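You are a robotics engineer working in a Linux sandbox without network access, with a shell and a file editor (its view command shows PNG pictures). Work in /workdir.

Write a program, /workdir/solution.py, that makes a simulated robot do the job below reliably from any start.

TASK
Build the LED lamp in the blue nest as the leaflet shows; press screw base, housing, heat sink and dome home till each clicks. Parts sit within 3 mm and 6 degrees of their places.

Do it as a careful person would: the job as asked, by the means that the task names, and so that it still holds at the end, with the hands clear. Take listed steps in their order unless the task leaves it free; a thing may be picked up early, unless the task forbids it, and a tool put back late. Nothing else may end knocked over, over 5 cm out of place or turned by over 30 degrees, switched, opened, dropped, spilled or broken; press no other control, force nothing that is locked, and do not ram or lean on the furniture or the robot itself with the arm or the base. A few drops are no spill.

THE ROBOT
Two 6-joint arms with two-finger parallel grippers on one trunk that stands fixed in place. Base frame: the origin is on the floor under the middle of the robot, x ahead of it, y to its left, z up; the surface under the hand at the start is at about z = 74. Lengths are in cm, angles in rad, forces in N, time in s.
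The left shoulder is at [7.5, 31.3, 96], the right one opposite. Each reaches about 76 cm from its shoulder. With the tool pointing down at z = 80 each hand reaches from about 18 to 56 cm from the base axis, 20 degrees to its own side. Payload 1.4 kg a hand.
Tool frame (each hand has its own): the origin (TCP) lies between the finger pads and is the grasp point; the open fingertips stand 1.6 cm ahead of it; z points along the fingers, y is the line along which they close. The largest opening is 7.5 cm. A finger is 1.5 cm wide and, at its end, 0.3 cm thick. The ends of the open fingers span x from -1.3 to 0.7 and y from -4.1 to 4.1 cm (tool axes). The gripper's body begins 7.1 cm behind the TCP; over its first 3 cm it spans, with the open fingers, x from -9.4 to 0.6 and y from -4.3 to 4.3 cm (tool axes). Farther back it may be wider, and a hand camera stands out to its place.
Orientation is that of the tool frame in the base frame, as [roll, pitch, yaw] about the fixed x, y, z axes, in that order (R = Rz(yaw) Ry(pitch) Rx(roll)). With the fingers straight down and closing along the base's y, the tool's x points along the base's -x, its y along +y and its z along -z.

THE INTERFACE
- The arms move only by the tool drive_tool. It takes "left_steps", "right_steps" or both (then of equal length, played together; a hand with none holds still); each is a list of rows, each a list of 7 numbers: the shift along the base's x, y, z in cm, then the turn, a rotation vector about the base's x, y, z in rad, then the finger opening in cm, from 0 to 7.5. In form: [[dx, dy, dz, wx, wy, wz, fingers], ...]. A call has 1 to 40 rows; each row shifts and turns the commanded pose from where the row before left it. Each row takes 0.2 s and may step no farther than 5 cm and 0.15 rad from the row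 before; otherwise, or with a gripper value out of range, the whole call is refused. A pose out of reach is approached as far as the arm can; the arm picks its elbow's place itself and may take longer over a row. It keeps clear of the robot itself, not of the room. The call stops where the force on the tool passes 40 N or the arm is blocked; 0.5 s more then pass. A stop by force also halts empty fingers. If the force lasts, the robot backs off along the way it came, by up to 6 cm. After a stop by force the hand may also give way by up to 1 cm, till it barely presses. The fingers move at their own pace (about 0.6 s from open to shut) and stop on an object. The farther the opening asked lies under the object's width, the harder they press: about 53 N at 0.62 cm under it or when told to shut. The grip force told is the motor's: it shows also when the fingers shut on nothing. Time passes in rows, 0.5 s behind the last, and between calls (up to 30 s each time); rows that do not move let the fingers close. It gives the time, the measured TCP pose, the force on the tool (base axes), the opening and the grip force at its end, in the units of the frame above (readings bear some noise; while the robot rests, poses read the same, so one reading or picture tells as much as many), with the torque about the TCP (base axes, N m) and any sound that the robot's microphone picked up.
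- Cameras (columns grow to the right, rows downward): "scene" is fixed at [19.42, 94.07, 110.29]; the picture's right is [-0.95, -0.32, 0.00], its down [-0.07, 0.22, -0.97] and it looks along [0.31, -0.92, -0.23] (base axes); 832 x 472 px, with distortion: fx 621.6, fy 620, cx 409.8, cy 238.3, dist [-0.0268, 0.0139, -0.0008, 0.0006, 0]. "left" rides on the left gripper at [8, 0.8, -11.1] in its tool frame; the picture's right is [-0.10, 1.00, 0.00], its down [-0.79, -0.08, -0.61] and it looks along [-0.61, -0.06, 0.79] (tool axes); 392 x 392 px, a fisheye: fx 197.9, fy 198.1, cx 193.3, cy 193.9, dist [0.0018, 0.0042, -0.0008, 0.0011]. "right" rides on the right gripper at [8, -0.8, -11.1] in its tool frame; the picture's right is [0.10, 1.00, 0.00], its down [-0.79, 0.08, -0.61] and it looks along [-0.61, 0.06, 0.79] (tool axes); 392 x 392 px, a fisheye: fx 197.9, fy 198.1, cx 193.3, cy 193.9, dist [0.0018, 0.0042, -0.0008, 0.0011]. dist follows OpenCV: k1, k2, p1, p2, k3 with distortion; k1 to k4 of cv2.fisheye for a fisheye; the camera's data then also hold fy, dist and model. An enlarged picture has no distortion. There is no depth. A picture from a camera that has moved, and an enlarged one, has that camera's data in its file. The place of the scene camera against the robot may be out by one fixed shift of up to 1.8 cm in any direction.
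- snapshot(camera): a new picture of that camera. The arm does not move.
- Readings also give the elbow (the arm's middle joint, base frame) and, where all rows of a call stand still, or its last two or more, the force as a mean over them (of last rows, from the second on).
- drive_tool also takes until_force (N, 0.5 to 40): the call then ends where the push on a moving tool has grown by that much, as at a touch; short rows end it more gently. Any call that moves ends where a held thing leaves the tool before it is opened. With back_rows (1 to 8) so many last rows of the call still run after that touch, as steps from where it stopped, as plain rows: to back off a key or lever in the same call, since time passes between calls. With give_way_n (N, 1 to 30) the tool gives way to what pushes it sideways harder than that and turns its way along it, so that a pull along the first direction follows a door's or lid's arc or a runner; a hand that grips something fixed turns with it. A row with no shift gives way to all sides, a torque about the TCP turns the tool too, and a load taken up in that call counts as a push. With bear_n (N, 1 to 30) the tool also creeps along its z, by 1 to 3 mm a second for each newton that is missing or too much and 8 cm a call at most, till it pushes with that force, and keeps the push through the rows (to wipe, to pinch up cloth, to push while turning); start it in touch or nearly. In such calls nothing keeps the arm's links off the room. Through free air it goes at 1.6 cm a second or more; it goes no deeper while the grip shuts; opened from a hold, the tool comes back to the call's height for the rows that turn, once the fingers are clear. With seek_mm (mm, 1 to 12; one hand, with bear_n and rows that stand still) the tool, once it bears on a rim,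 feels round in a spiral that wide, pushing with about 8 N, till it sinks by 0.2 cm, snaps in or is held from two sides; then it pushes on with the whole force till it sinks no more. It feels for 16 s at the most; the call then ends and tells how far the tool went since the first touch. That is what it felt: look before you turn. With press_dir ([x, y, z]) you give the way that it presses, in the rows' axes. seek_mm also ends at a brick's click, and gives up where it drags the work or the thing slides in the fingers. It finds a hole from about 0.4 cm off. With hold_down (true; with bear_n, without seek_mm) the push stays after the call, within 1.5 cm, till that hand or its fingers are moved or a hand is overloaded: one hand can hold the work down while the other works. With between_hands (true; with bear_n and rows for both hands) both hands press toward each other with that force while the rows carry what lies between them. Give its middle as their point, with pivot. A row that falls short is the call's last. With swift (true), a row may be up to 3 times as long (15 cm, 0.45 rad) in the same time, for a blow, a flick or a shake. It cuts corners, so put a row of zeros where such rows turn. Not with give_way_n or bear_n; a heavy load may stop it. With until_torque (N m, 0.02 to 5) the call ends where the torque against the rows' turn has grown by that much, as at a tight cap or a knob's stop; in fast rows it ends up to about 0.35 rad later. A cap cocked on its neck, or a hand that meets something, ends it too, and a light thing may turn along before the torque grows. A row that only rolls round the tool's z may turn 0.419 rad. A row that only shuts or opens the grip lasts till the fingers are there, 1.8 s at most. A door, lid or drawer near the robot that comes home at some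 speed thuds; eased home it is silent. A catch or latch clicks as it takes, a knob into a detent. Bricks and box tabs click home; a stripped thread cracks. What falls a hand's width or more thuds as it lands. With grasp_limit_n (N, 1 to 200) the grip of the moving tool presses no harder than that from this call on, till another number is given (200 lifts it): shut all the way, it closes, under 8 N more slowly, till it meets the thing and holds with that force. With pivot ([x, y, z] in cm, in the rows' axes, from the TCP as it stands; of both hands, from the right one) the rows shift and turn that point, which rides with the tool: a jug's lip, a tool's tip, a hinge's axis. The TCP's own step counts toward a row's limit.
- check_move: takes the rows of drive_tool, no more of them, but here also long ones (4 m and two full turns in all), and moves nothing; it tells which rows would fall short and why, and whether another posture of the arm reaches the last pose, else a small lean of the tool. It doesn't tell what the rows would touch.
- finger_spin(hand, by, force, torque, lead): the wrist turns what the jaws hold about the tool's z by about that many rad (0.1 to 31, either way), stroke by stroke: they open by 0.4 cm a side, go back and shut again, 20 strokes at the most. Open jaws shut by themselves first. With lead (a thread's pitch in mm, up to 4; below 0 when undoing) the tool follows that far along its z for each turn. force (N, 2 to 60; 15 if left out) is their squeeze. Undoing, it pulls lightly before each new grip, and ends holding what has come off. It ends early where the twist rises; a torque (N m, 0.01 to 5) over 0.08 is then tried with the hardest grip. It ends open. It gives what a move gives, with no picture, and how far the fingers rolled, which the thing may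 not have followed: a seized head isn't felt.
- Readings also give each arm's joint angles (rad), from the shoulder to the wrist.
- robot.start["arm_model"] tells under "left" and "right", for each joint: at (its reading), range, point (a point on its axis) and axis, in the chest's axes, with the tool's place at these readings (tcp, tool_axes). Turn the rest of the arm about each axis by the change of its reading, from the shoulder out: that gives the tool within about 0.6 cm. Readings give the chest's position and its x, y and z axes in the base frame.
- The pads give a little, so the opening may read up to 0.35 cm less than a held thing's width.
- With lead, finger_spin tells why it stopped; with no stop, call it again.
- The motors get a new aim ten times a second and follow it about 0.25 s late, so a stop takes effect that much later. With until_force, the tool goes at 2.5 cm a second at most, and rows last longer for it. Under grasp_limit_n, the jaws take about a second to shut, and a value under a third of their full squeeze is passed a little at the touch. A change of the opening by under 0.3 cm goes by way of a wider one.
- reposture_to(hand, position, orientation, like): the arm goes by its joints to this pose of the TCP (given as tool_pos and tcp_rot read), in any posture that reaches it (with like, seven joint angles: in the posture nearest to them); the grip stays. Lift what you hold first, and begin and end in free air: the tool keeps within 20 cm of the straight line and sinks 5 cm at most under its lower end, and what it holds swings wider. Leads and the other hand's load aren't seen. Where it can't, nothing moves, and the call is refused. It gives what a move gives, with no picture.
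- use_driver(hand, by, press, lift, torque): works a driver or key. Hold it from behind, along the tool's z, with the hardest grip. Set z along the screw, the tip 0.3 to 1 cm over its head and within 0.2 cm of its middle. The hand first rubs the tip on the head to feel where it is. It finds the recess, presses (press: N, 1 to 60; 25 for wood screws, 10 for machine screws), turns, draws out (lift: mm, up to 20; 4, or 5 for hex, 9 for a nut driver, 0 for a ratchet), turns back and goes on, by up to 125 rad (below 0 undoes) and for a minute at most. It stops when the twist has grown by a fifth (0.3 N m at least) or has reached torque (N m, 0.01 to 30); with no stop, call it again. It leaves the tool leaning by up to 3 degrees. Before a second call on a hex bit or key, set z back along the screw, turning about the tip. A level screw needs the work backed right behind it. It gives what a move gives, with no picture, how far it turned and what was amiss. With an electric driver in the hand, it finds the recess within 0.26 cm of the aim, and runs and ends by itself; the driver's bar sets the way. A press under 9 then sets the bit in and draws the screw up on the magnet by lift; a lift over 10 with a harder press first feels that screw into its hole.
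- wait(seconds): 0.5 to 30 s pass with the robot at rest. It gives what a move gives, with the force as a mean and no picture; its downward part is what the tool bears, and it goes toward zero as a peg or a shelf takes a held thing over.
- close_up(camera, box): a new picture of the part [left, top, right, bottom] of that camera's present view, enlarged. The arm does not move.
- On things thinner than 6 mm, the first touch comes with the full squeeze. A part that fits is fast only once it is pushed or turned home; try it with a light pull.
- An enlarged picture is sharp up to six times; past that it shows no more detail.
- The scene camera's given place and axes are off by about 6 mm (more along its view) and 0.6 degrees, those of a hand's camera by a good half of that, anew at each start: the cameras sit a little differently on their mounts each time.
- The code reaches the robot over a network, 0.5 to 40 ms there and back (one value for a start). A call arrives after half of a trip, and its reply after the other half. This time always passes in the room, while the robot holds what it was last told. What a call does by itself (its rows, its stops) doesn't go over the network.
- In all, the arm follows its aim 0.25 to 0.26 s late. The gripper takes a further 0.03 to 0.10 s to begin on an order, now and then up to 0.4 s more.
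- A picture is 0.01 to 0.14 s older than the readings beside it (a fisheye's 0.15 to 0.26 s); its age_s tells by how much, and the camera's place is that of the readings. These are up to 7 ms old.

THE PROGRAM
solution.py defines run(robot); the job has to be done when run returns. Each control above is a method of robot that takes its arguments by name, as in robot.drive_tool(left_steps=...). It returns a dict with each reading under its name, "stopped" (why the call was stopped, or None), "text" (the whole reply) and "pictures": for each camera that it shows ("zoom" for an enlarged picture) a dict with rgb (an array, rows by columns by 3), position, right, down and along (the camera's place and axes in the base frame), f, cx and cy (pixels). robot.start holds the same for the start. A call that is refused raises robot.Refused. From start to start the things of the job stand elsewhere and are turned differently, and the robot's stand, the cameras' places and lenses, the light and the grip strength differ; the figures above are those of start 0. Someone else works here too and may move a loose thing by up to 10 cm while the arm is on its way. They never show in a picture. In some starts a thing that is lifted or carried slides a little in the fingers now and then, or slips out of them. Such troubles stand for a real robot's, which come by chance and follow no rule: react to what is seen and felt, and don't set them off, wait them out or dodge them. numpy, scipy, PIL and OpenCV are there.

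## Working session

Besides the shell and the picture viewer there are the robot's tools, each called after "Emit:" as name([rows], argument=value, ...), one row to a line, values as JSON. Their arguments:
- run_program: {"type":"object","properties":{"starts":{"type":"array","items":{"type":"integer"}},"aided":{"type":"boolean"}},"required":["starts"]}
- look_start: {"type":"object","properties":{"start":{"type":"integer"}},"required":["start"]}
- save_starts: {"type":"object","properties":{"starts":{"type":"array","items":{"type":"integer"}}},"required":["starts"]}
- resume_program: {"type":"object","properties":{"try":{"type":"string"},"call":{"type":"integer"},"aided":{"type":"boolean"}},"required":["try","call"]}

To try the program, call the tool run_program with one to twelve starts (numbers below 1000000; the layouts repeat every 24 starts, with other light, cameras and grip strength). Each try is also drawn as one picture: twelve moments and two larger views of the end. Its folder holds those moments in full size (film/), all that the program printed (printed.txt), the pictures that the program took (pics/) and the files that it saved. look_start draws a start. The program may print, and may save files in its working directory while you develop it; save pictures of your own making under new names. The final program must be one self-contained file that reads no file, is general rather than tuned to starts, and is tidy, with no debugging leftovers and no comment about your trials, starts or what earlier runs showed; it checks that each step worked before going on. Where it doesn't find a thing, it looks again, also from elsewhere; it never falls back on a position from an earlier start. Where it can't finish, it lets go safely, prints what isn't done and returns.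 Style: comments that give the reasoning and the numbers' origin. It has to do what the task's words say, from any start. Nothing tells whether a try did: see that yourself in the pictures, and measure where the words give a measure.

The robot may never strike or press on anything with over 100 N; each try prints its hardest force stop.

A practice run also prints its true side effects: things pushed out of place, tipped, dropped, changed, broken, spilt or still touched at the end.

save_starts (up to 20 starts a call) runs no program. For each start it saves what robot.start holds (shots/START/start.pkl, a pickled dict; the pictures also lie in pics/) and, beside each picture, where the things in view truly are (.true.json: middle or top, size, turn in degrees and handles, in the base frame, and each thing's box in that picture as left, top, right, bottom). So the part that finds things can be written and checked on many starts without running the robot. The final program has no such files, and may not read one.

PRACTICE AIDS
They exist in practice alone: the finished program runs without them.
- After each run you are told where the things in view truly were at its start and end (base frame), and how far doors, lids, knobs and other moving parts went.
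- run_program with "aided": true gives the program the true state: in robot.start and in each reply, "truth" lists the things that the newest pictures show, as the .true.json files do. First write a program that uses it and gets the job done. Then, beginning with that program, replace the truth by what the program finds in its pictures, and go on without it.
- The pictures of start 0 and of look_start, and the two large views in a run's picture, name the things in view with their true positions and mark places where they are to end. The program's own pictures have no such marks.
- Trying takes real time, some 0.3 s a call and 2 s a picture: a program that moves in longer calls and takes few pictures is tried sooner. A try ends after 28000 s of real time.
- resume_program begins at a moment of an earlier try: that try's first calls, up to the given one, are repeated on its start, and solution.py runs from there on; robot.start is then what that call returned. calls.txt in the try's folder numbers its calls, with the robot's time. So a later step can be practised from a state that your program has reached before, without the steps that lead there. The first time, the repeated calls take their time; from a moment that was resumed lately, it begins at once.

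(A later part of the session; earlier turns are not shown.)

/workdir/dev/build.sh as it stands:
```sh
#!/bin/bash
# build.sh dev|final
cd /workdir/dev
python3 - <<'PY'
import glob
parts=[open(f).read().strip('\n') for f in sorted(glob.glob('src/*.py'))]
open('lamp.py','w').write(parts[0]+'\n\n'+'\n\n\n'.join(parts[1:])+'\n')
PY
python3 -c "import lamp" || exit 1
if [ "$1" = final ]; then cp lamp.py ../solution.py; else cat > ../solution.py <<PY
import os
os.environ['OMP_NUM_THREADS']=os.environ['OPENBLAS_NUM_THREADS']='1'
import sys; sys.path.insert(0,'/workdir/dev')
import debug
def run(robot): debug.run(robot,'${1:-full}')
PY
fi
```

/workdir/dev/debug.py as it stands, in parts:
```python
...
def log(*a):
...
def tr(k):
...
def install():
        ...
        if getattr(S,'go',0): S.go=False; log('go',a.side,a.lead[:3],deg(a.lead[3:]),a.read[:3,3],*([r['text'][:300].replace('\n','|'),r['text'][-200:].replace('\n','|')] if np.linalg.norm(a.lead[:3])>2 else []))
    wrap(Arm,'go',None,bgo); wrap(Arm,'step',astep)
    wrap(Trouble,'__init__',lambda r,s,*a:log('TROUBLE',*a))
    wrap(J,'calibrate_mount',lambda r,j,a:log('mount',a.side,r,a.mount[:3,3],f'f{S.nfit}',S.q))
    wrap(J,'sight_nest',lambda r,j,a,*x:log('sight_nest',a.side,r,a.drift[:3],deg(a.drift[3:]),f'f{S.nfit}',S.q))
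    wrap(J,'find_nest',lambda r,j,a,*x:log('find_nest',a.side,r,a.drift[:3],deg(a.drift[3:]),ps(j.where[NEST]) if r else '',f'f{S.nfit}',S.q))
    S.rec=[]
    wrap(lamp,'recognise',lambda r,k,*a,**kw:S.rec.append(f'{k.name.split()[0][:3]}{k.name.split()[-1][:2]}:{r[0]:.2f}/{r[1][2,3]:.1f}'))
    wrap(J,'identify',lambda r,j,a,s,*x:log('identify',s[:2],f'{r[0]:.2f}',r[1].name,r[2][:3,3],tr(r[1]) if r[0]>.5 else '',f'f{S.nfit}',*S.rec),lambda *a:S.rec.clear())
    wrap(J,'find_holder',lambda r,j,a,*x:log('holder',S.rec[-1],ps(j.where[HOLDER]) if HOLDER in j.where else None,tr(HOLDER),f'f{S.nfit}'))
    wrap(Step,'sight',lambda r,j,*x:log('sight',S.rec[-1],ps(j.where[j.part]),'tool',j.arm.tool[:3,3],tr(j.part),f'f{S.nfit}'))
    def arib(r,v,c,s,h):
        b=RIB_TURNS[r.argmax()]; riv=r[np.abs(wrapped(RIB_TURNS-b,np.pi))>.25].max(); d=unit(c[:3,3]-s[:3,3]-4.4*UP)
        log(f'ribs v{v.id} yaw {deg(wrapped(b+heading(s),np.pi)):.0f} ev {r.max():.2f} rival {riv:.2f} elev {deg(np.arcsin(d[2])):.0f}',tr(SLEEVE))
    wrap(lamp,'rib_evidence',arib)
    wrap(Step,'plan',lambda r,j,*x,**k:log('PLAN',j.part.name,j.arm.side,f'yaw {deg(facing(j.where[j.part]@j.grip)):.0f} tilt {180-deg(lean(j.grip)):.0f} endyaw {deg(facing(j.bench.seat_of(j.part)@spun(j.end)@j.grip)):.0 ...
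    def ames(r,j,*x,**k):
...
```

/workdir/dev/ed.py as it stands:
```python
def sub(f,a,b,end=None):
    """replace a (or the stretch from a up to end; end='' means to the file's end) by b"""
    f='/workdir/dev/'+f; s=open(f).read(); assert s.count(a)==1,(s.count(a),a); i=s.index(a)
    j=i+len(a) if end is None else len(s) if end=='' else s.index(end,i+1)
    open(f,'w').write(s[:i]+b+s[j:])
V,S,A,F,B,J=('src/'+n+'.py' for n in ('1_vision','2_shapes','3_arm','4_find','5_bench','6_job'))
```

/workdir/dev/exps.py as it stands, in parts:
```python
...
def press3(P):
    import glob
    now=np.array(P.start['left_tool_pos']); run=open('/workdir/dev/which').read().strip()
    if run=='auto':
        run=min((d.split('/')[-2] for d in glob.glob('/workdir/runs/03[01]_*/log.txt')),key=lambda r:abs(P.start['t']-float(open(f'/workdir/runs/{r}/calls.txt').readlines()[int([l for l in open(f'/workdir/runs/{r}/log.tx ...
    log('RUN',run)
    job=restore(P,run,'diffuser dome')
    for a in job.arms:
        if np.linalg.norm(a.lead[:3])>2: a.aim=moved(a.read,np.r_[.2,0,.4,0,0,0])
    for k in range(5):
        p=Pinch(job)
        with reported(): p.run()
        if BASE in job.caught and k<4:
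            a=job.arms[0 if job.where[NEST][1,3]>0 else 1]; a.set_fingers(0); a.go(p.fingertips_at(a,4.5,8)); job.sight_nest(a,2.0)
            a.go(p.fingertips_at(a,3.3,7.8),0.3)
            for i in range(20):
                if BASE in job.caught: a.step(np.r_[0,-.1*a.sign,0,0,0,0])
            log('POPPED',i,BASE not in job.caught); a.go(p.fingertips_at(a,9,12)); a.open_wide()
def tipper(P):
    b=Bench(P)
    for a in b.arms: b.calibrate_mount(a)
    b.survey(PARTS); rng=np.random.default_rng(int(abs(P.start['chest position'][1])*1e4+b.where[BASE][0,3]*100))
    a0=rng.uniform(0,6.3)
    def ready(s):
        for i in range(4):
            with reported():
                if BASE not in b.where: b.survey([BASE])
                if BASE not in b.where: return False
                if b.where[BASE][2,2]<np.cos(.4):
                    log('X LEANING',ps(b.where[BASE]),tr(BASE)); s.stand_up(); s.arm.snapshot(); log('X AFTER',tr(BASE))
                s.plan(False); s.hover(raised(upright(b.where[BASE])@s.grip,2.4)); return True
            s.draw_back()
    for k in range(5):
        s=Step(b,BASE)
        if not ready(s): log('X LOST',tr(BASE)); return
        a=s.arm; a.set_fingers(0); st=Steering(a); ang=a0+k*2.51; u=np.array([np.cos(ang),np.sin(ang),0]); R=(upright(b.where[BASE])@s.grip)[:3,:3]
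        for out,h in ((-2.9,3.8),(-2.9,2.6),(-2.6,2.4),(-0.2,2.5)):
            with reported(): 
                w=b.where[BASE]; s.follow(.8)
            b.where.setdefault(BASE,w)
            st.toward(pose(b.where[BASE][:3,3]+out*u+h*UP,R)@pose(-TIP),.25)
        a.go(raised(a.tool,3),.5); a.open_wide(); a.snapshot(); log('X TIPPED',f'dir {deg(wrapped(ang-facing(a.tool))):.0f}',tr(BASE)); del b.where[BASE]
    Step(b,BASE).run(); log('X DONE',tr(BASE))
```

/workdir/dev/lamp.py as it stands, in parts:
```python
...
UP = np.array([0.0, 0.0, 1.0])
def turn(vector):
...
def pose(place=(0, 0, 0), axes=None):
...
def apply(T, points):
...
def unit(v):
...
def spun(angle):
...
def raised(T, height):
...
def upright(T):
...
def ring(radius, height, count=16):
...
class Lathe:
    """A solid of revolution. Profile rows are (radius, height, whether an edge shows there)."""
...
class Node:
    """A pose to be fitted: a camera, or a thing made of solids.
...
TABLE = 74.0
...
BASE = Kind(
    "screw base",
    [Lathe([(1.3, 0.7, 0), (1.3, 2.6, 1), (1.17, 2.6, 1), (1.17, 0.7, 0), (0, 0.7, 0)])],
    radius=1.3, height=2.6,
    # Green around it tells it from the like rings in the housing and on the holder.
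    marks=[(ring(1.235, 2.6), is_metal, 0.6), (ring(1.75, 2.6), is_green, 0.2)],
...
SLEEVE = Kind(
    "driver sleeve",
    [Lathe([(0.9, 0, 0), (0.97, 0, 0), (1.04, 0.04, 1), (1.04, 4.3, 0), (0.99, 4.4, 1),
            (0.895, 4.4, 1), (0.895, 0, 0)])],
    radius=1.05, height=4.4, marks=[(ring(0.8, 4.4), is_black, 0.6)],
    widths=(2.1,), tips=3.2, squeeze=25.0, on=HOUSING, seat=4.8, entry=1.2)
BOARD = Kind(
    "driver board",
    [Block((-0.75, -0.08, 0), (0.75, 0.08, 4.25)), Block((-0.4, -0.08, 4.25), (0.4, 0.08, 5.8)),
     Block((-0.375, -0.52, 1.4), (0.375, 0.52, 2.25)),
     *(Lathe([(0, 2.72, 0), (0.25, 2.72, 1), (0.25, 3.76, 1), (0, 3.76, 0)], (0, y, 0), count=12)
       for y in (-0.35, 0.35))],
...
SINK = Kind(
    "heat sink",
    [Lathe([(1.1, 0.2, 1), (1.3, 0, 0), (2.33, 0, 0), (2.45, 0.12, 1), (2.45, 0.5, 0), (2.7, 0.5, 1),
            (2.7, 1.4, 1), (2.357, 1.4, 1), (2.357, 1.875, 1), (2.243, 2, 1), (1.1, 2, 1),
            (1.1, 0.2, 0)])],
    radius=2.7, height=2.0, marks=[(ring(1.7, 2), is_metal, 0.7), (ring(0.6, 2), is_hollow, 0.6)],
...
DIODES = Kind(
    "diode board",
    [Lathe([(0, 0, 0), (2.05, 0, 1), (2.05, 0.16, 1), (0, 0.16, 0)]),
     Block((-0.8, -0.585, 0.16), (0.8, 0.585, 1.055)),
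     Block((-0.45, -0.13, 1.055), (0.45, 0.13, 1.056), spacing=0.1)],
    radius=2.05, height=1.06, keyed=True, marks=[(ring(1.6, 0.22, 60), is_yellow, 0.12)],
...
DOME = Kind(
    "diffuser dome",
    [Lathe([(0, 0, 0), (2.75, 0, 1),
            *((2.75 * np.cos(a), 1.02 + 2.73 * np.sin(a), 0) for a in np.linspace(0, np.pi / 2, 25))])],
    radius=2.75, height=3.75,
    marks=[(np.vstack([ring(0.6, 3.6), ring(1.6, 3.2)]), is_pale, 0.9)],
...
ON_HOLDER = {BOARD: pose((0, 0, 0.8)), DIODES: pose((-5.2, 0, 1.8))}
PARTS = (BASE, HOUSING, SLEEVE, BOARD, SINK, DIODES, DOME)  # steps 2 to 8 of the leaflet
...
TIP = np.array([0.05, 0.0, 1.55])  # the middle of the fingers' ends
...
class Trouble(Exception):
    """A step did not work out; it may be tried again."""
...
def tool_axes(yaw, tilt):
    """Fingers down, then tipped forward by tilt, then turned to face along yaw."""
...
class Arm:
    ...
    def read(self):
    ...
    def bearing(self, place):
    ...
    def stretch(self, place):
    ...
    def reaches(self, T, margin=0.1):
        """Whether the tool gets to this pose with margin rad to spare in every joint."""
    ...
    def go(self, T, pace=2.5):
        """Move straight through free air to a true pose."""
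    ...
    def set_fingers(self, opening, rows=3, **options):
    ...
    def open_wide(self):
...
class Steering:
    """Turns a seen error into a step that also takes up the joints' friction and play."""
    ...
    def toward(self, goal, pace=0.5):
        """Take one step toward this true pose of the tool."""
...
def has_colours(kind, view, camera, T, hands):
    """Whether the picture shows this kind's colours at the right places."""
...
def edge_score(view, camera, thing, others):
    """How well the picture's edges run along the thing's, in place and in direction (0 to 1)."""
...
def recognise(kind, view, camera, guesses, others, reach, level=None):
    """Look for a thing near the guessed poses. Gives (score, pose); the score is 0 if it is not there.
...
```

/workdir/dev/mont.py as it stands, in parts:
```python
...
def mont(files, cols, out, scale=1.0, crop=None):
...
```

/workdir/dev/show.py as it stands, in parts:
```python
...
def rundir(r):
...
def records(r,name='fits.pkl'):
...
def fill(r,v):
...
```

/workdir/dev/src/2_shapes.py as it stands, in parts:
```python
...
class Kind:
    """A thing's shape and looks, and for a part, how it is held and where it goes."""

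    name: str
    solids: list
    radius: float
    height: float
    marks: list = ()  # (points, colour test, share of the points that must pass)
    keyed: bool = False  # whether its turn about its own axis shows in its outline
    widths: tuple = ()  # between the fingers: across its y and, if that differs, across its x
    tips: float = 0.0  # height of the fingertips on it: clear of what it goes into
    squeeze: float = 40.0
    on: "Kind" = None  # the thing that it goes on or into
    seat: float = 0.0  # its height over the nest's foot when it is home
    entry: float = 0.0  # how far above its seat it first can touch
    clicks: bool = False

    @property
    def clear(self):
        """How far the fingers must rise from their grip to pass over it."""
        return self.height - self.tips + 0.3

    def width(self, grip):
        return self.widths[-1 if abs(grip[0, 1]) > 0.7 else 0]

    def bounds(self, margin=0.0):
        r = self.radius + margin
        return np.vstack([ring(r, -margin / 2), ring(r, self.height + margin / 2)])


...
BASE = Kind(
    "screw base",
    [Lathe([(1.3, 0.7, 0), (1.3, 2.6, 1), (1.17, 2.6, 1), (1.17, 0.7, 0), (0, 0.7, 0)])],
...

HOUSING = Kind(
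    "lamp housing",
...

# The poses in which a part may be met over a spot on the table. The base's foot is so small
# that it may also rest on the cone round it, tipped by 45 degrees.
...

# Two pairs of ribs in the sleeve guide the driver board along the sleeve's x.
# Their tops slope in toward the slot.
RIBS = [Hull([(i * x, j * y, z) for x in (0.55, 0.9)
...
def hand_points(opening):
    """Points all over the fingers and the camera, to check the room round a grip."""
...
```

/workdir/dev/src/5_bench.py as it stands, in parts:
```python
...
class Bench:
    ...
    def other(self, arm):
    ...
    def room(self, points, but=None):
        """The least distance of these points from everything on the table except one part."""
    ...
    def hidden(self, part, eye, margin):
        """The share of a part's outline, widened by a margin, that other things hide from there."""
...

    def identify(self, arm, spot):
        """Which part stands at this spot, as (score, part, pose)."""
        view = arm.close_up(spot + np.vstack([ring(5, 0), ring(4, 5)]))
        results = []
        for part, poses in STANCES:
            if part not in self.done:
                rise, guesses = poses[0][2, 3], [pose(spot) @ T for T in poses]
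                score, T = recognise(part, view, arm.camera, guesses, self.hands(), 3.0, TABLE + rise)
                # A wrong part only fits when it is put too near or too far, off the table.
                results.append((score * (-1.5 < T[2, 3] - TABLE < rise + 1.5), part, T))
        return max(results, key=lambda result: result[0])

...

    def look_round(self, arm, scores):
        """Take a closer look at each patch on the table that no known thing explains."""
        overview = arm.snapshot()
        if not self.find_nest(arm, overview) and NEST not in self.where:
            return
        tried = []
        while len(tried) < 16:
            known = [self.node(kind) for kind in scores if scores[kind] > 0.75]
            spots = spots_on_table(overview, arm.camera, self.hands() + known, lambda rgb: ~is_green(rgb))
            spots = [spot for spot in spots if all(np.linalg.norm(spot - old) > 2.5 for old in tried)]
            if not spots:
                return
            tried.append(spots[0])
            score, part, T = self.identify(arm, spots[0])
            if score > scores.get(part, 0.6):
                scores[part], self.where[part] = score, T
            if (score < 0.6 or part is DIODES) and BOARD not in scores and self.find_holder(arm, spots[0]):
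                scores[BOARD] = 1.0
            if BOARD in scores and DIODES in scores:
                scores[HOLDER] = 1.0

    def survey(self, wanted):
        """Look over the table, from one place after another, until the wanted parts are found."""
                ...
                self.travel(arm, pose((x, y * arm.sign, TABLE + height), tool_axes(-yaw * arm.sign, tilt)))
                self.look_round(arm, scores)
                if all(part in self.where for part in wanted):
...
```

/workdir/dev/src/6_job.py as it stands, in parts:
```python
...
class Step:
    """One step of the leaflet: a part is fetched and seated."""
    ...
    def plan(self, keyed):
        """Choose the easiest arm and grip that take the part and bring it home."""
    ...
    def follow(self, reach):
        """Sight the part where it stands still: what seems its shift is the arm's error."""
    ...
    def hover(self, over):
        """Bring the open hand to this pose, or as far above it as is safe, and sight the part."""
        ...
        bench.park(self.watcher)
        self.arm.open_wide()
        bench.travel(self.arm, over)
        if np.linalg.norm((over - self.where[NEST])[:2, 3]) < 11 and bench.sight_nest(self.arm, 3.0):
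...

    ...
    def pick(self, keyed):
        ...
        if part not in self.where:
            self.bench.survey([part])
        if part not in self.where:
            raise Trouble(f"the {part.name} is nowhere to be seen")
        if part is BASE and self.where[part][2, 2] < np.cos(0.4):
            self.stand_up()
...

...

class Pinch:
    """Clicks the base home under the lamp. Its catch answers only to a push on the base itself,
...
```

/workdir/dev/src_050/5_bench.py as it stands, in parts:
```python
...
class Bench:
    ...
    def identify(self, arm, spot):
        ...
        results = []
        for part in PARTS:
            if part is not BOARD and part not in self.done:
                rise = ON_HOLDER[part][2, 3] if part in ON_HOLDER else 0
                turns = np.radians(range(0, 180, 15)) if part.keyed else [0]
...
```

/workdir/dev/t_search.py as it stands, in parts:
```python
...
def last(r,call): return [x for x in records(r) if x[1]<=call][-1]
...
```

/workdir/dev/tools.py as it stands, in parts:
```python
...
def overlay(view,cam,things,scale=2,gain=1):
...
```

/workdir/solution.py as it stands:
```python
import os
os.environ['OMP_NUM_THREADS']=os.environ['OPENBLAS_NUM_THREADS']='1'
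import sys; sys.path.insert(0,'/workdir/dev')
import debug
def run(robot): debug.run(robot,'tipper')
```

View /tmp/m.png

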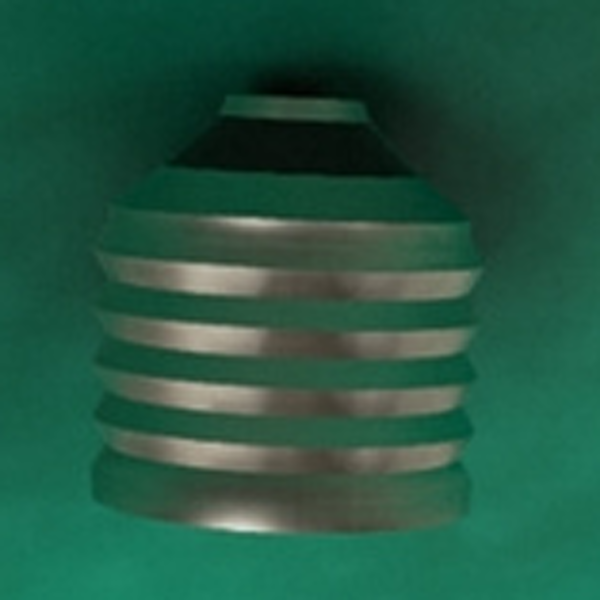

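```bash
cd /workdir/dev && python3 - <<'E'
from ed import *
sub(S,'''HOUSING = Kind(''','''# The base's foot is so small that it may come to rest on the cone round it, tipped by 45 degrees.
# Its mouth may then face away, so it is told by its thread.
TIPPED = Kind(
    "tipped screw base",
    [Lathe([(0, 0, 0), (0.48, 0, 0), (0.85, 0.45, 1), (1.2, 0.72, 1),
            *((1.3 - 0.1 * (k % 2), 1 + 0.18 * k, 1) for k in range(9)), (1.3, 2.6, 0)], count=20),
     Lathe([(1.3, 2.6, 1), (1.17, 2.6, 1), (1.17, 0.7, 0), (0, 0.7, 0)])],
    radius=1.3, height=2.6, marks=[(ring(2.3, 1.3), is_green, 0.3)])

HOUSING = Kind(''')
sub(S,'''# The poses in which a part may be met''','''# The poses in which each kind may be met over a spot on the table.
STANCES = {**{part: [pose()] for part in (BASE, HOUSING, SLEEVE, SINK, DOME)},
           DIODES: [raised(spun(a), ON_HOLDER[DIODES][2, 3]) for a in np.radians(range(0, 180, 15))],
           TIPPED: [spun(a) @ pose(0.4 * UP, turn((0, np.pi / 4, 0))) for a in np.radians(range(0, 360, 12))]}
''',end='\n# Two pairs of ribs')
E
./build.sh tipper; cat > t_a.py <<'E'
from show import *
import re,time,sys
ims=[]; pos=[]; neg=[]
for r in ['50.178']+[f'51.{s}' for s in (178,168,169,170,173,175)]:
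    L=open(rundir(r)+'/log.txt').read().split('\n')
    spots={}
    for l in L:
        if ' identify ' in l:
            c=int(l[1:].split()[0]); sp=tuple(map(float,l.split('identify [')[1].split(']')[0].split()))
            if c<130 or r!='50.178': spots[c]=np.r_[sp,74]
    seen=set()
    for rec in records(r):
        n,call,shots,things=rec[:4]
        if call in spots:
            spot=spots.pop(call); v,c=shots[0]; t=rec[5]['screw base']
            key=(tuple((spot/2).round()),tuple((c.T[:3,3]/4).round()),t['centre'][0] if np.linalg.norm(spot[:2]-t['centre'][:2])<4 else 0)
            if key in seen: continue
            seen.add(key); fill(r,v)
            s,T=recognise(TIPPED,v,c.T,[pose(spot)@g for g in STANCES[TIPPED]],things[1:],3.0,TABLE+.4)
            near=np.linalg.norm(spot[:2]-t['centre'][:2])<3.5
            if near and t['tilt']>30:
                pos.append(round(s,2)); im=overlay(v,c,[Node(T,TIPPED.solids)],1.15)[110:340,110:340].copy(); cv2.putText(im,f'{r} c{call} {s:.2f}',(5,20),0,.6,(255,0,255),2); ims.append((s,im))
            else: neg.append((round(s,2),bool(near)))
print(sorted(pos)); print(sorted(neg)[::-1][:12],len(neg))
mont([i for s,i in sorted(ims,key=lambda x:x[0])[:12]],6,'/tmp/m.png')
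E
time OMP_NUM_THREADS=1 python3 t_a.py
```

```text
[0.35, 0.36, 0.36, 0.38, 0.52, 0.54, 0.55, 0.55, 0.55, 0.57, 0.57, 0.57, 0.58, 0.59, 0.6, 0.6, 0.64, 0.64, 0.65, 0.68, 0.68, 0.7, 0.73, 0.77, 0.78, 0.79, 0.81, 0.81, 0.82, 0.85, 0.86, 0.86]
[(0.7, True), (0.68, True), (0.67, True), (0.64, True), (0.59, True), (0.56, True), (0.52, False), (0.51, True), (0.51, False), (0.49, False), (0.49, False), (0.48, False)] 112
real	0m16.457s
user	0m16.139s
sys	0m0.246s
```

View /tmp/m.png

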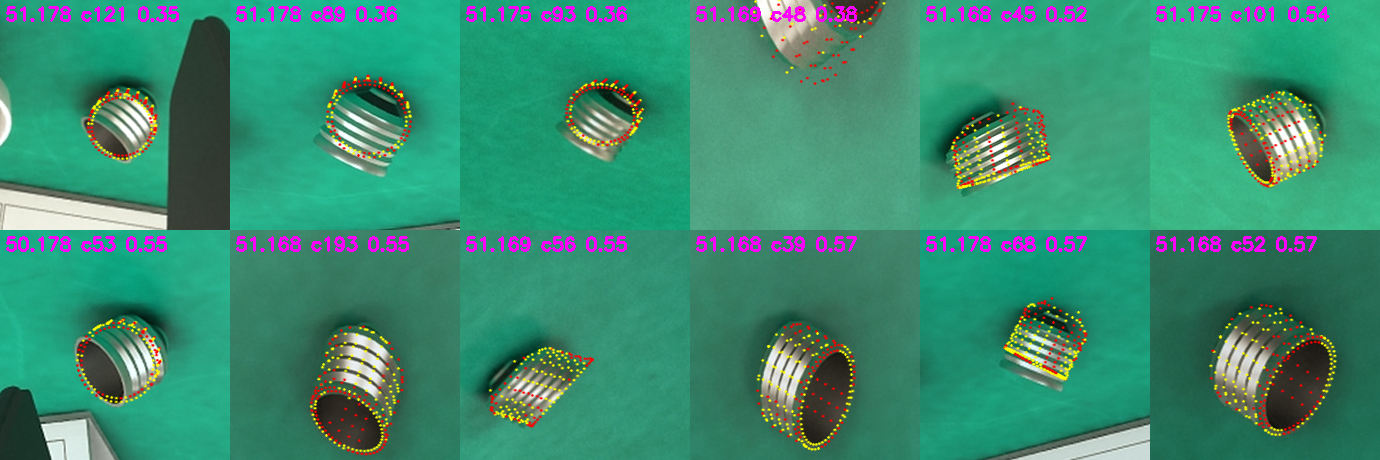

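```bash
cd /workdir/dev && python3 - <<'E'
from ed import *
sub(S,'''Lathe([(1.3, 2.6, 1), (1.17, 2.6, 1), (1.17, 0.7, 0), (0, 0.7, 0)])],
    radius=1.3, height=2.6, marks=[(ring(2.3''','''Lathe([(1.3, 2.6, 1), (1.17, 2.6, 1), (0, 2.6, 0)])],
    radius=1.3, height=2.6, marks=[(ring(2.3''')
E
./build.sh tipper; sed -i 's/s,T=recognise(TIPPED,v,c.T,\[pose(spot)@g for g in STANCES\[TIPPED\]\],things\[1:\],3.0,TABLE+.4)/s,T=max((recognise(TIPPED,v,c.T,[pose(spot)@g],things[1:],3.0,TABLE+.4) for g in STANCES[TIPPED]),key=lambda x:x[0])/' t_a.py; time OMP_NUM_THREADS=1 python3 t_a.py
```

```text
[0.59, 0.61, 0.62, 0.62, 0.63, 0.63, 0.64, 0.64, 0.65, 0.68, 0.68, 0.68, 0.69, 0.71, 0.71, 0.73, 0.73, 0.75, 0.77, 0.79, 0.81, 0.81, 0.81, 0.82, 0.83, 0.83, 0.85, 0.86, 0.86, 0.87, 0.87, 0.87]
[(0.7, True), (0.68, True), (0.68, True), (0.67, True), (0.65, True), (0.61, True), (0.55, False), (0.53, False), (0.52, False), (0.51, True), (0.51, False), (0.5, False)] 112
real	2m22.332s
user	2m20.714s
sys	0m1.515s
```

View /tmp/m.png

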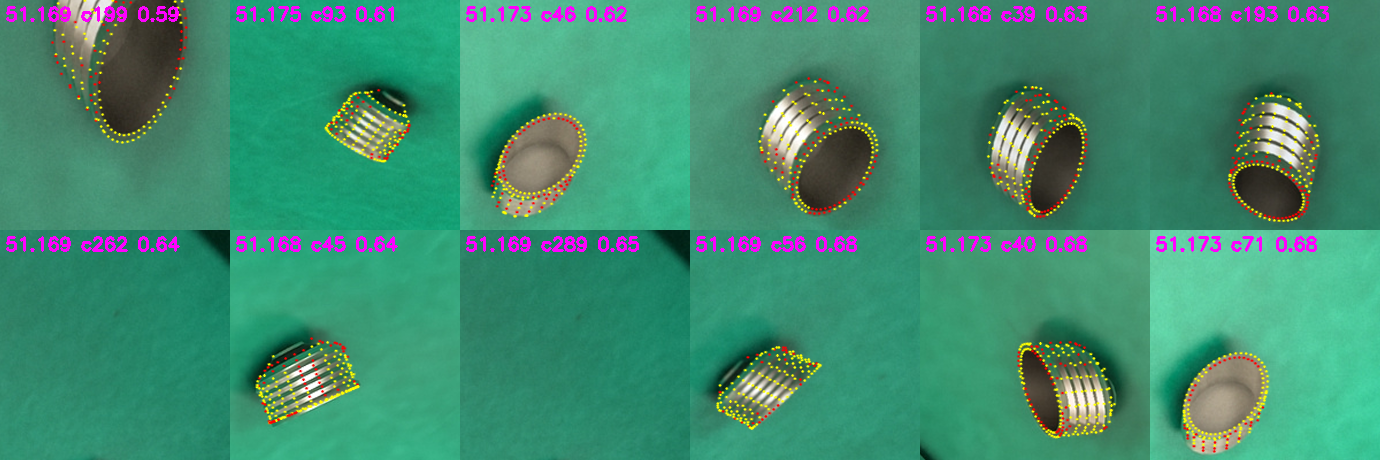

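```bash
cd /workdir/dev && cp src_050/5_bench.py src_050/6_job.py src/ && python3 - <<'E'
from ed import *
sub(S,'''[Lathe([(0, 0, 0), (0.48, 0, 0), (0.85, 0.45, 1)''','''[Lathe([(0, 0, 0), (0.48, 0, 1), (0.52, 0.13, 1), (0.85, 0.45, 1)''')
sub(S,'''radius=1.3, height=2.6, marks=[(ring(2.3''','''radius=1.3, height=2.6, keyed=True, marks=[(ring(2.3''')
sub(S,'''whether its turn about its own axis shows in its outline''','''whether its turn about the upright shows in its outline''')
sub(S,'''# The poses in which each kind may be met''','''# The poses in which each kind may be met over a spot on the table. The thread is too fine
# for a rough search, so each side that the base may lean to is fitted by itself.
STANCES = [*((part, [pose()]) for part in (BASE, HOUSING, SLEEVE, SINK, DOME)),
           (DIODES, [raised(spun(a), ON_HOLDER[DIODES][2, 3]) for a in np.radians(range(0, 180, 15))]),
           *((TIPPED, [pose(0.4 * UP, turn(lean))]) for lean in ring(np.pi / 4, 0, 24))]
''',end='\n# Two pairs of ribs')
sub(B,'''    def identify(self, arm, spot):
        """Which part stands at this spot, as (score, part, pose)."""''','''    def identify(self, arm, spot, kinds):
        """Which of these kinds stands at this spot, as (score, kind, pose)."""''')
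sub(B,'''        for part in PARTS:
            if part is not BOARD and part not in self.done:
                rise =''','''        for part, poses in STANCES:
            if part in kinds:
                rise, guesses = poses[0][2, 3], [pose(spot) @ T for T in poses]
''',end='                score, T = recognise(part')
sub(B,'def look_round(self, arm, scores):','def look_round(self, arm, kinds, scores):')
sub(B,'self.identify(arm, spots[0])','self.identify(arm, spots[0], kinds)')
sub(B,'''                self.look_round(arm, scores)''','''                arm.open_wide()
                self.look_round(arm, {*PARTS, *wanted} - {*self.done}, scores)''')
sub(J,'''            self.bench.survey([part])
''','''            self.bench.survey([part])
        if part is BASE and part not in self.where:
            Righting(self.bench, TIPPED).run()
''')
sub(J,'''class Pinch:''','''class Righting(Step):
    """Stands a tipped base up: shut fingertips dip into its mouth and draw the upper lip over."""

    # From its foot: out to the side that it leans to, and up. The lip is at (1.0, 2.7).
    WAY = ((2.6, 4.6), (2.6, 3.6), (2.6, 2.7), (2.3, 2.15), (-0.2, 2.15))

    def run(self):
        self.bench.survey([TIPPED])
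        if TIPPED not in self.where:
            return
        self.arm, axes = self.choose_hand()
        self.watcher = self.bench.other(self.arm)
        self.hover(self.way(axes)[0])
        self.arm.set_fingers(0)
        steering = Steering(self.arm)
        for stage in range(len(self.WAY)):
            self.follow(1.2)
            steering.toward(self.way(axes)[stage], pace=0.25)
        self.arm.go(raised(self.arm.tool, 2.5), 0.5)
        self.bench.survey([BASE])

    def way(self, axes):
        foot, side = self.where[TIPPED][:3, 3], unit(self.where[TIPPED][:3, 2] * (1, 1, 0))
        return [pose(foot + out * side + up * UP - axes @ TIP, axes) for out, up in self.WAY]

    def choose_hand(self):
        """The nearer arm and the least twisted hand that have room, reach and a clear view all the way."""
        bench, foot = self.bench, self.where[TIPPED][:3, 3]
        for twist in (0, 0.4, -0.4, 0.8, -0.8):
            for arm in sorted(bench.arms, key=lambda arm: arm.stretch(foot)):
                for tilt in (0.5, 0.25, 0.7, 0.0):
                    axes = tool_axes(arm.bearing(foot) + twist, tilt)
                    if all(bench.room(apply(T, hand_points(0))) > 1.2 and arm.reaches(T, 0.05)
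                           and bench.hidden(TIPPED, (T @ arm.mount)[:3, 3], 0.3) < 0.35 for T in self.way(axes)):
                        return arm, axes
        raise Trouble("there is no way to reach the tipped screw base")


class Pinch:''')
s=open('exps.py').read()
a=s.index("                if BASE not in b.where: return False"); b=s.index("                s.plan(False); s.hover(raised(upright(b.where[BASE])@s.grip,2.4))")
s=s[:a]+'''                if BASE not in b.where:
                    log('X LEANING',tr(BASE)); Righting(b,TIPPED).run(); log('X AFTER',tr(BASE))
                if BASE not in b.where: continue
'''+s[b:]
s=s.replace("w=b.where[BASE]; s.follow(.8)","w=b.where[BASE]; s.follow(1.5)").replace("    for k in range(5):\n        s=Step(b,BASE)","    for k in range(4):\n        s=Step(b,BASE)")
open('exps.py','w').write(s)
E
./build.sh tipper && python3 names.py
```

```text
undefined set()
unused []
long []
```

Emit:
run_program(starts=[178,168,169,170,173,175], aided=true)

```text
start 178: the program ran to its end; ended at 586 s after 442 calls; force stops 0; side effects: none; picture: runs/052_start178/film.png
truly, at the start (base frame, cm): driver sleeve middle [45.5, -9.9, 76.2], turned 47.0 degrees; driver board middle [43.7, 21.7, 77.7], turned -119.0 degrees; diode board middle [46.2, 26.3, 76.3], turned -119.0 degrees; screw base middle [63.1, 7.5, 75.3], turned -155.0 degrees; lamp housing middle [63.2, -1.8, 76.1], turned 23.0 degrees; heat sink middle [34.4, -18.7, 75.0], turned -59.0 degrees; diffuser dome middle [44.3, -17.4, 75.9], turned 97.0 degrees; parts holder middle [43.7, 21.7, 75.0], turned -119.0 degrees
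truly, at the end (base frame, cm): driver sleeve middle [45.5, -9.9, 76.2], turned 47.0 degrees; driver board middle [43.7, 21.7, 77.7], turned -119.0 degrees; diode board middle [46.2, 26.3, 76.3], turned -119.0 degrees; screw base middle [63.1, 6.6, 75.3], turned -158.0 degrees; lamp housing middle [63.2, -1.8, 76.1], turned 23.0 degrees; heat sink middle [34.4, -18.7, 75.0], turned -59.0 degrees; diffuser dome middle [44.3, -17.4, 75.9], turned 97.0 degrees; leaflet middle [82.0, -6.6, 87.3], turned -85.0 degrees; parts holder middle [43.7, 21.7, 75.0], turned -119.0 degrees
Trouble: the tipped screw base is not where it was seen.
Trouble: the tipped screw base is not where it was seen.
Trouble: the tipped screw base is not where it was seen.
Trouble: the tipped screw base is not where it was seen.
real 635s cpu 147s done 0

start 168: the program ran to its end; ended at 415 s after 324 calls; force stops 0; side effects: none; picture: runs/052_start168/film.png
truly, at the start (base frame, cm): driver sleeve middle [56.1, 6.1, 76.2], turned -142.0 degrees; driver board middle [52.2, 27.2, 77.7], turned -110.0 degrees; diode board middle [53.9, 32.1, 76.3], turned -110.0 degrees; screw base middle [32.2, 14.1, 75.3], turned 134.0 degrees; lamp housing middle [46.1, 13.4, 76.1], turned 85.0 degrees; heat sink middle [37.6, -4.6, 75.0], turned -111.0 degrees; diffuser dome middle [44.8, -16.3, 75.9], turned -89.0 degrees; parts holder middle [52.2, 27.2, 75.0], turned -110.0 degrees
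truly, at the end (base frame, cm): driver sleeve middle [56.1, 6.1, 76.2], turned -142.0 degrees; driver board middle [52.2, 27.2, 77.7], turned -110.0 degrees; diode board middle [53.9, 32.1, 76.3], turned -110.0 degrees; screw base middle [33.2, 14.7, 75.3], turned 131.0 degrees; lamp housing middle [46.1, 13.4, 76.1], turned 85.0 degrees; heat sink middle [37.6, -4.6, 75.0], turned -111.0 degrees; diffuser dome middle [44.8, -16.3, 75.9], turned -89.0 degrees; parts holder middle [52.2, 27.2, 75.0], turned -110.0 degrees; leaflet middle [75.1, 10.3, 87.3], turned -105.0 degrees
Trouble: the tipped screw base is not where it was seen.
Trouble: the tipped screw base is not where it was seen.
Trouble: the tipped screw base is not where it was seen.
Trouble: the tipped screw base is not where it was seen.
real 466s cpu 113s done 0

start 169: the program ran to its end; ended at 1267 s after 1008 calls; force stops 0; side effects: none; picture: runs/052_start169/film.png
truly, at the start (base frame, cm): driver sleeve middle [33.8, -28.3, 76.2], turned -19.0 degrees; driver board middle [48.8, 15.6, 77.7], turned -103.0 degrees; diode board middle [49.9, 20.7, 76.3], turned -103.0 degrees; screw base middle [26.4, 16.2, 75.3], turned 82.0 degrees; lamp housing middle [47.0, -25.2, 76.1], turned 115.0 degrees; heat sink middle [33.7, 2.6, 75.0], turned -5.0 degrees; diffuser dome middle [26.7, -9.1, 75.9], turned -170.0 degrees; parts holder middle [48.8, 15.6, 75.0], turned -103.0 degrees; leaflet middle [69.2, -6.5, 87.3], turned -98.0 degrees
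truly, at the end (base frame, cm): driver sleeve middle [33.8, -28.3, 76.2], turned -19.0 degrees; driver board middle [48.8, 15.6, 77.7], turned -103.0 degrees; diode board middle [49.9, 20.7, 76.3], turned -103.0 degrees; screw base middle [26.7, 15.1, 75.3], turned 85.0 degrees; lamp housing middle [47.0, -25.2, 76.1], turned 115.0 degrees; heat sink middle [33.7, 2.6, 75.0], turned -5.0 degrees; diffuser dome middle [26.7, -9.1, 75.9], turned -170.0 degrees; parts holder middle [48.8, 15.6, 75.0], turned -103.0 degrees
Trouble: the tipped screw base is not where it was seen.
Trouble: the tipped screw base is not where it was seen.
Trouble: the screw base is not where it was seen.
Trouble: the screw base is not where it was seen.
Trouble: the screw base is not where it was seen.
Trouble: the screw base is not where it was seen.
Trouble: the screw base is not where it was seen.
Trouble: the screw base is not where it was seen.
Trouble: the screw base is not where it was seen.
Trouble: the screw base is not where it was seen.
Trouble: the screw base is not where it was seen.
Trouble: the screw base is not where it was seen.
Trouble: the screw base is not where it was seen.
Trouble: the screw base is not where it was seen.
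lamp.Trouble: the screw base could not be seated
real 1436s cpu 323s done 0

start 170: the program ran to its end; ended at 1816 s after 1405 calls; force stops 0; side effects: none; picture: runs/052_start170/film.png
truly, at the start (base frame, cm): driver sleeve middle [58.6, 6.5, 76.2], turned 54.0 degrees; driver board middle [49.7, 23.1, 77.7], turned -98.0 degrees; diode board middle [50.4, 28.2, 76.3], turned -98.0 degrees; screw base middle [40.1, -7.2, 75.3], turned 163.0 degrees; lamp housing middle [46.1, -15.8, 76.1], turned 50.0 degrees; heat sink middle [31.4, -3.4, 75.0], turned 56.0 degrees; diffuser dome middle [37.8, 8.3, 75.9], turned -123.0 degrees; parts holder middle [49.7, 23.1, 75.0], turned -98.0 degrees
truly, at the end (base frame, cm): driver sleeve middle [58.6, 6.5, 76.2], turned 54.0 degrees; driver board middle [49.7, 23.1, 77.7], turned -98.0 degrees; diode board middle [50.4, 28.2, 76.3], turned -98.0 degrees; screw base middle [40.8, -6.4, 75.3], turned 171.0 degrees; lamp housing middle [46.1, -15.8, 76.1], turned 50.0 degrees; heat sink middle [31.4, -3.4, 75.0], turned 56.0 degrees; diffuser dome middle [37.8, 8.3, 75.9], turned -123.0 degrees; parts holder middle [49.7, 23.1, 75.0], turned -98.0 degrees; leaflet middle [77.6, -2.5, 87.3], turned -87.0 degrees
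Trouble: the tipped screw base is not where it was seen.
Trouble: the tipped screw base is not where it was seen.
Trouble: the tipped screw base is not where it was seen.
Trouble: the tipped screw base is not where it was seen.
Trouble: the tipped screw base is not where it was seen.
Trouble: the tipped screw base is not where it was seen.
Trouble: the tipped screw base is not where it was seen.
Trouble: the tipped screw base is not where it was seen.
Trouble: the tipped screw base is not where it was seen.
Trouble: the tipped screw base is not where it was seen.
Trouble: the tipped screw base is not where it was seen.
Trouble: the tipped screw base is not where it was seen.
Trouble: the tipped screw base is not where it was seen.
lamp.Trouble: the screw base could not be seated
real 1991s cpu 487s done 0

start 173: the program ran to its end; ended at 141 s after 113 calls; force stops 0; side effects: none; picture: runs/052_start173/film.png
truly, at the start (base frame, cm): driver sleeve middle [57.8, 4.6, 76.2], turned 119.0 degrees; driver board middle [49.2, 25.3, 77.7], turned -99.0 degrees; diode board middle [50.1, 30.4, 76.3], turned -99.0 degrees; screw base middle [31.0, 2.5, 75.3], turned 7.0 degrees; lamp housing middle [46.6, -9.8, 76.1], turned 3.0 degrees; heat sink middle [30.4, -8.6, 75.0], turned 0.0 degrees; diffuser dome middle [34.4, 9.5, 75.9], turned 63.0 degrees
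truly, at the end (base frame, cm): driver sleeve middle [57.8, 4.6, 76.2], turned 119.0 degrees; driver board middle [49.2, 25.3, 77.7], turned -99.0 degrees; diode board middle [50.1, 30.4, 76.3], turned -99.0 degrees; screw base middle [30.6, 3.5, 75.3], turned 12.0 degrees; lamp housing middle [46.6, -9.8, 76.1], turned 3.0 degrees; heat sink middle [30.4, -8.6, 75.0], turned 0.0 degrees; diffuser dome middle [34.4, 9.5, 75.9], turned 63.0 degrees; parts holder middle [49.2, 25.3, 75.0], turned -99.0 degrees
Trouble: the screw base is not where it was seen.
Trouble: the screw base is not where it was seen.
Trouble: the screw base is not where it was seen.
Trouble: the screw base is not where it was seen.
real 144s cpu 25s done 0

start 175: the program ran to its end; ended at 820 s after 633 calls; force stops 0; side effects: none; picture: runs/052_start175/film.png
truly, at the start (base frame, cm): driver sleeve middle [39.8, 11.0, 76.2], turned -155.0 degrees; driver board middle [54.0, 19.7, 77.7], turned -118.0 degrees; diode board middle [56.4, 24.3, 76.3], turned -118.0 degrees; screw base middle [54.2, -20.7, 75.3], turned -148.0 degrees; lamp housing middle [40.1, -24.2, 76.1], turned -67.0 degrees; heat sink middle [46.2, -13.0, 75.0], turned -129.0 degrees; diffuser dome middle [30.8, 2.6, 75.9], turned -105.0 degrees
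truly, at the end (base frame, cm): driver sleeve middle [39.8, 11.0, 76.2], turned -155.0 degrees; driver board middle [54.0, 19.7, 77.7], turned -118.0 degrees; diode board middle [56.4, 24.3, 76.3], turned -118.0 degrees; screw base middle [54.6, -19.6, 75.3], turned -166.0 degrees; lamp housing middle [40.1, -24.2, 76.1], turned -67.0 degrees; heat sink middle [46.2, -13.0, 75.0], turned -129.0 degrees; diffuser dome middle [30.8, 2.6, 75.9], turned -105.0 degrees; leaflet middle [73.0, 3.4, 87.3], turned -91.0 degrees; parts holder middle [54.0, 19.7, 75.0], turned -118.0 degrees; parts crate middle [82.0, -46.0, 78.5], turned -87.0 degrees
Trouble: the tipped screw base is not where it was seen.
Trouble: the tipped screw base is not where it was seen.
Trouble: the tipped screw base is not where it was seen.
Trouble: the tipped screw base is not where it was seen.
real 907s cpu 217s done 0
```

```bash
cd /workdir/dev; for s in 178 168 169 170 173 175; do echo == $s; grep -h -E " X |TROUBLE|REPLY" ../runs/052_start$s/log.txt | grep -v LEANING | sed 's/TRUE//; s/ z7[0-9.]*//; s/ yaw.*//' | cut -c1-100; done
```

```text
== 178
[30 37s] X TIPPED dir 169  [62.4, 8.3] tilt46
[122 149s] X AFTER  [63.1, 7.5] tilt0
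[137 177s] X TIPPED dir -46  [63.3, 6.4] tilt46
[214 282s] TROUBLE the tipped screw base is not where it was seen
[290 382s] TROUBLE the tipped screw base is not where it was seen
[366 484s] TROUBLE the tipped screw base is not where it was seen
[440 584s] TROUBLE the tipped screw base is not where it was seen
[442 586s] X LOST  [63.1, 6.6] tilt46
== 168
[29 35s] X TIPPED dir 63  [33.2, 14.7] tilt46
[101 127s] TROUBLE the tipped screw base is not where it was seen
[175 224s] TROUBLE the tipped screw base is not where it was seen
[246 317s] TROUBLE the tipped screw base is not where it was seen
[322 413s] TROUBLE the tipped screw base is not where it was seen
[324 415s] X LOST  [33.2, 14.7] tilt46
== 169
[32 35s] X TIPPED dir -73  [25.6, 15.6] tilt45
[134 165s] X AFTER  [26.4, 16.2] tilt0
[148 193s] X TIPPED dir 70  [27.5, 16.4] tilt45
[226 295s] TROUBLE the tipped screw base is not where it was seen
[305 398s] TROUBLE the tipped screw base is not where it was seen
[406 515s] X AFTER  [26.4, 16.2] tilt0
[420 541s] X TIPPED dir -146  [25.4, 16.5] tilt45
[524 670s] X AFTER  [26.4, 16.2] tilt0
[532 689s] TROUBLE the screw base is not where it was seen
[534 691s] TROUBLE the screw base is not where it was seen
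[538 698s] X TIPPED dir -2  [26.7, 15.1] tilt46
[565 728s] TROUBLE the screw base is not where it was seen
[627 807s] TROUBLE the screw base is not where it was seen
[690 886s] TROUBLE the screw base is not where it was seen
[720 919s] TROUBLE the screw base is not where it was seen
[783 999s] TROUBLE the screw base is not where it was seen
[812 1032s] TROUBLE the screw base is not where it was seen
[875 1112s] TROUBLE the screw base is not where it was seen
[905 1145s] TROUBLE the screw base is not where it was seen
[935 1178s] TROUBLE the screw base is not where it was seen
[999 1259s] TROUBLE the screw base is not where it was seen
[1003 1263s] TROUBLE the screw base could not be seated
== 170
[32 40s] X TIPPED dir -54  [41.0, -7.8] tilt46
[112 143s] TROUBLE the tipped screw base is not where it was seen
[195 252s] TROUBLE the tipped screw base is not where it was seen
[301 380s] X AFTER  [40.0, -7.2] tilt0
[319 412s] X TIPPED dir 89  [39.4, -6.3] tilt46
[400 514s] TROUBLE the tipped screw base is not where it was seen
[504 639s] X AFTER  [40.1, -7.2] tilt0
[522 668s] X TIPPED dir -127  [40.4, -8.3] tilt46
[621 786s] X AFTER  [40.1, -7.2] tilt0
[639 818s] X TIPPED dir 16  [40.8, -6.4] tilt46
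[713 912s] TROUBLE the tipped screw base is not where it was seen
[789 1011s] TROUBLE the tipped screw base is not where it was seen
[865 1110s] TROUBLE the tipped screw base is not where it was seen
[941 1209s] TROUBLE the tipped screw base is not where it was seen
[1016 1305s] TROUBLE the tipped screw base is not where it was seen
[1092 1404s] TROUBLE the tipped screw base is not where it was seen
[1167 1503s] TROUBLE the tipped screw base is not where it was seen
[1242 1604s] TROUBLE the tipped screw base is not where it was seen
[1317 1704s] TROUBLE the tipped screw base is not where it was seen
[1398 1810s] TROUBLE the tipped screw base is not where it was seen
[1400 1812s] TROUBLE the screw base could not be seated
== 173
[30 34s] X TIPPED dir 155  [30.6, 3.5] tilt46
[46 53s] TROUBLE the screw base is not where it was seen
[67 81s] TROUBLE the screw base is not where it was seen
[88 108s] TROUBLE the screw base is not where it was seen
[109 136s] TROUBLE the screw base is not where it was seen
[113 141s] X LOST  [30.6, 3.5] tilt46
== 175
[34 40s] X TIPPED dir 103  [53.9, -19.7] tilt46
[139 167s] X AFTER  [54.2, -20.7] tilt0
[156 200s] X TIPPED dir -112  [54.4, -21.8] tilt45
[261 328s] X AFTER  [54.2, -20.7] tilt0
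[278 361s] X TIPPED dir 30  [54.6, -19.6] tilt46
[364 472s] TROUBLE the tipped screw base is not where it was seen
[454 590s] TROUBLE the tipped screw base is not where it was seen
[540 701s] TROUBLE the tipped screw base is not where it was seen
[631 818s] TROUBLE the tipped screw base is not where it was seen
[633 820s] X LOST  [54.6, -19.6] tilt46
```

```bash
cd /workdir/dev && cat > t_b.py <<'E'
from show import *
ims=[]
for s,calls in ((178,[214,290]),(168,[101,175]),(169,[226,565]),(170,[112,400,713]),(175,[364,454]),(173,[46])):
    r=f'52.{s}'; last={}
    for rec in records(r):
        if rec[1] in calls: last.setdefault(rec[1],[]).append(rec)
        if rec[1]>max(calls): break
    for call,recs in last.items():
        out=[]
        for rec in recs:
            v,c=rec[2][0]; fill(r,v); things=rec[3]
            out.append(f'{edge_score(v,c.T,things[0],things[1:]):.2f}/{int(has_colours(TIPPED,v,c.T,things[0].T,things[1:]))}/{things[0].T[2,3]:.1f}')
        print(s,call,*out)
        im=overlay(v,c,things[:1],.85); cv2.putText(im,f'{s} c{call} {out[-1]}',(5,20),0,.6,(255,0,255),2); ims.append(im)
mont(ims,4,'/tmp/m.png')
E
OMP_NUM_THREADS=1 python3 t_b.py; grep -h "screw base \[" ../runs/052_start173/log.txt ../runs/052_start169/log.txt | grep identify | grep tilt4 | grep -v tipped | cut -c1-110 | head -8
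```

```text
178 214 0.29/1/73.7 0.39/1/73.7
178 290 0.44/1/73.4 0.43/1/73.4
168 101 0.44/1/73.7 0.48/1/73.6
168 175 0.44/1/74.2 0.46/1/74.0
169 226 0.37/1/74.3 0.31/1/72.8 0.39/1/74.3
169 565 0.18/1/70.0 0.24/1/73.8 0.27/1/74.0 0.22/1/70.1
170 112 0.46/1/73.7 0.28/1/73.0 0.44/1/73.7
170 400 0.56/1/73.8 0.31/1/73.1 0.43/1/73.7
170 713 0.43/1/72.5 0.35/1/73.4 0.15/1/74.5 0.20/1/74.3 0.15/0/76.5 0.40/1/72.3
175 364 0.42/1/74.6 0.42/1/74.6
175 454 0.31/1/74.2 0.33/1/74.1
173 46 0.22/1/73.8 0.37/1/75.0 0.22/1/75.2 0.22/1/71.7 0.30/1/76.9 0.29/1/77.1
[40 39s] identify [30.75  4.25] 0.73 screw base [30.47  4.83 73.99] TRUE [30.6, 3.5] z73.2 tilt46 yaw12.0 f88 
[61 67s] identify [30.75  4.25] 0.68 screw base [30.46  4.87 74.08] TRUE [30.6, 3.5] z73.2 tilt46 yaw12.0 f138
[82 94s] identify [30.75  4.25] 0.71 screw base [30.45  4.83 74.04] TRUE [30.6, 3.5] z73.2 tilt46 yaw12.0 f187
[103 122s] identify [30.75  4.25] 0.70 screw base [30.47  4.86 74.08] TRUE [30.6, 3.5] z73.2 tilt46 yaw12.0 f2
[162 198s] identify [27.75 15.75] 0.57 screw base [27.84 15.93 73.60] TRUE [27.5, 16.4] z73.2 tilt45 yaw86.0 f
[171 214s] identify [27.25 15.50] 0.54 screw base [27.53 14.38 74.08] TRUE [27.5, 16.4] z73.2 tilt45 yaw86.0 f
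[560 717s] identify [26.50 13.75] 0.63 screw base [26.68 13.75 73.89] TRUE [26.7, 15.1] z73.2 tilt46 yaw85.0 f
[591 749s] identify [26.50 13.75] 0.52 screw base [26.66 13.85 73.73] TRUE [26.7, 15.1] z73.2 tilt46 yaw85.0 f
```

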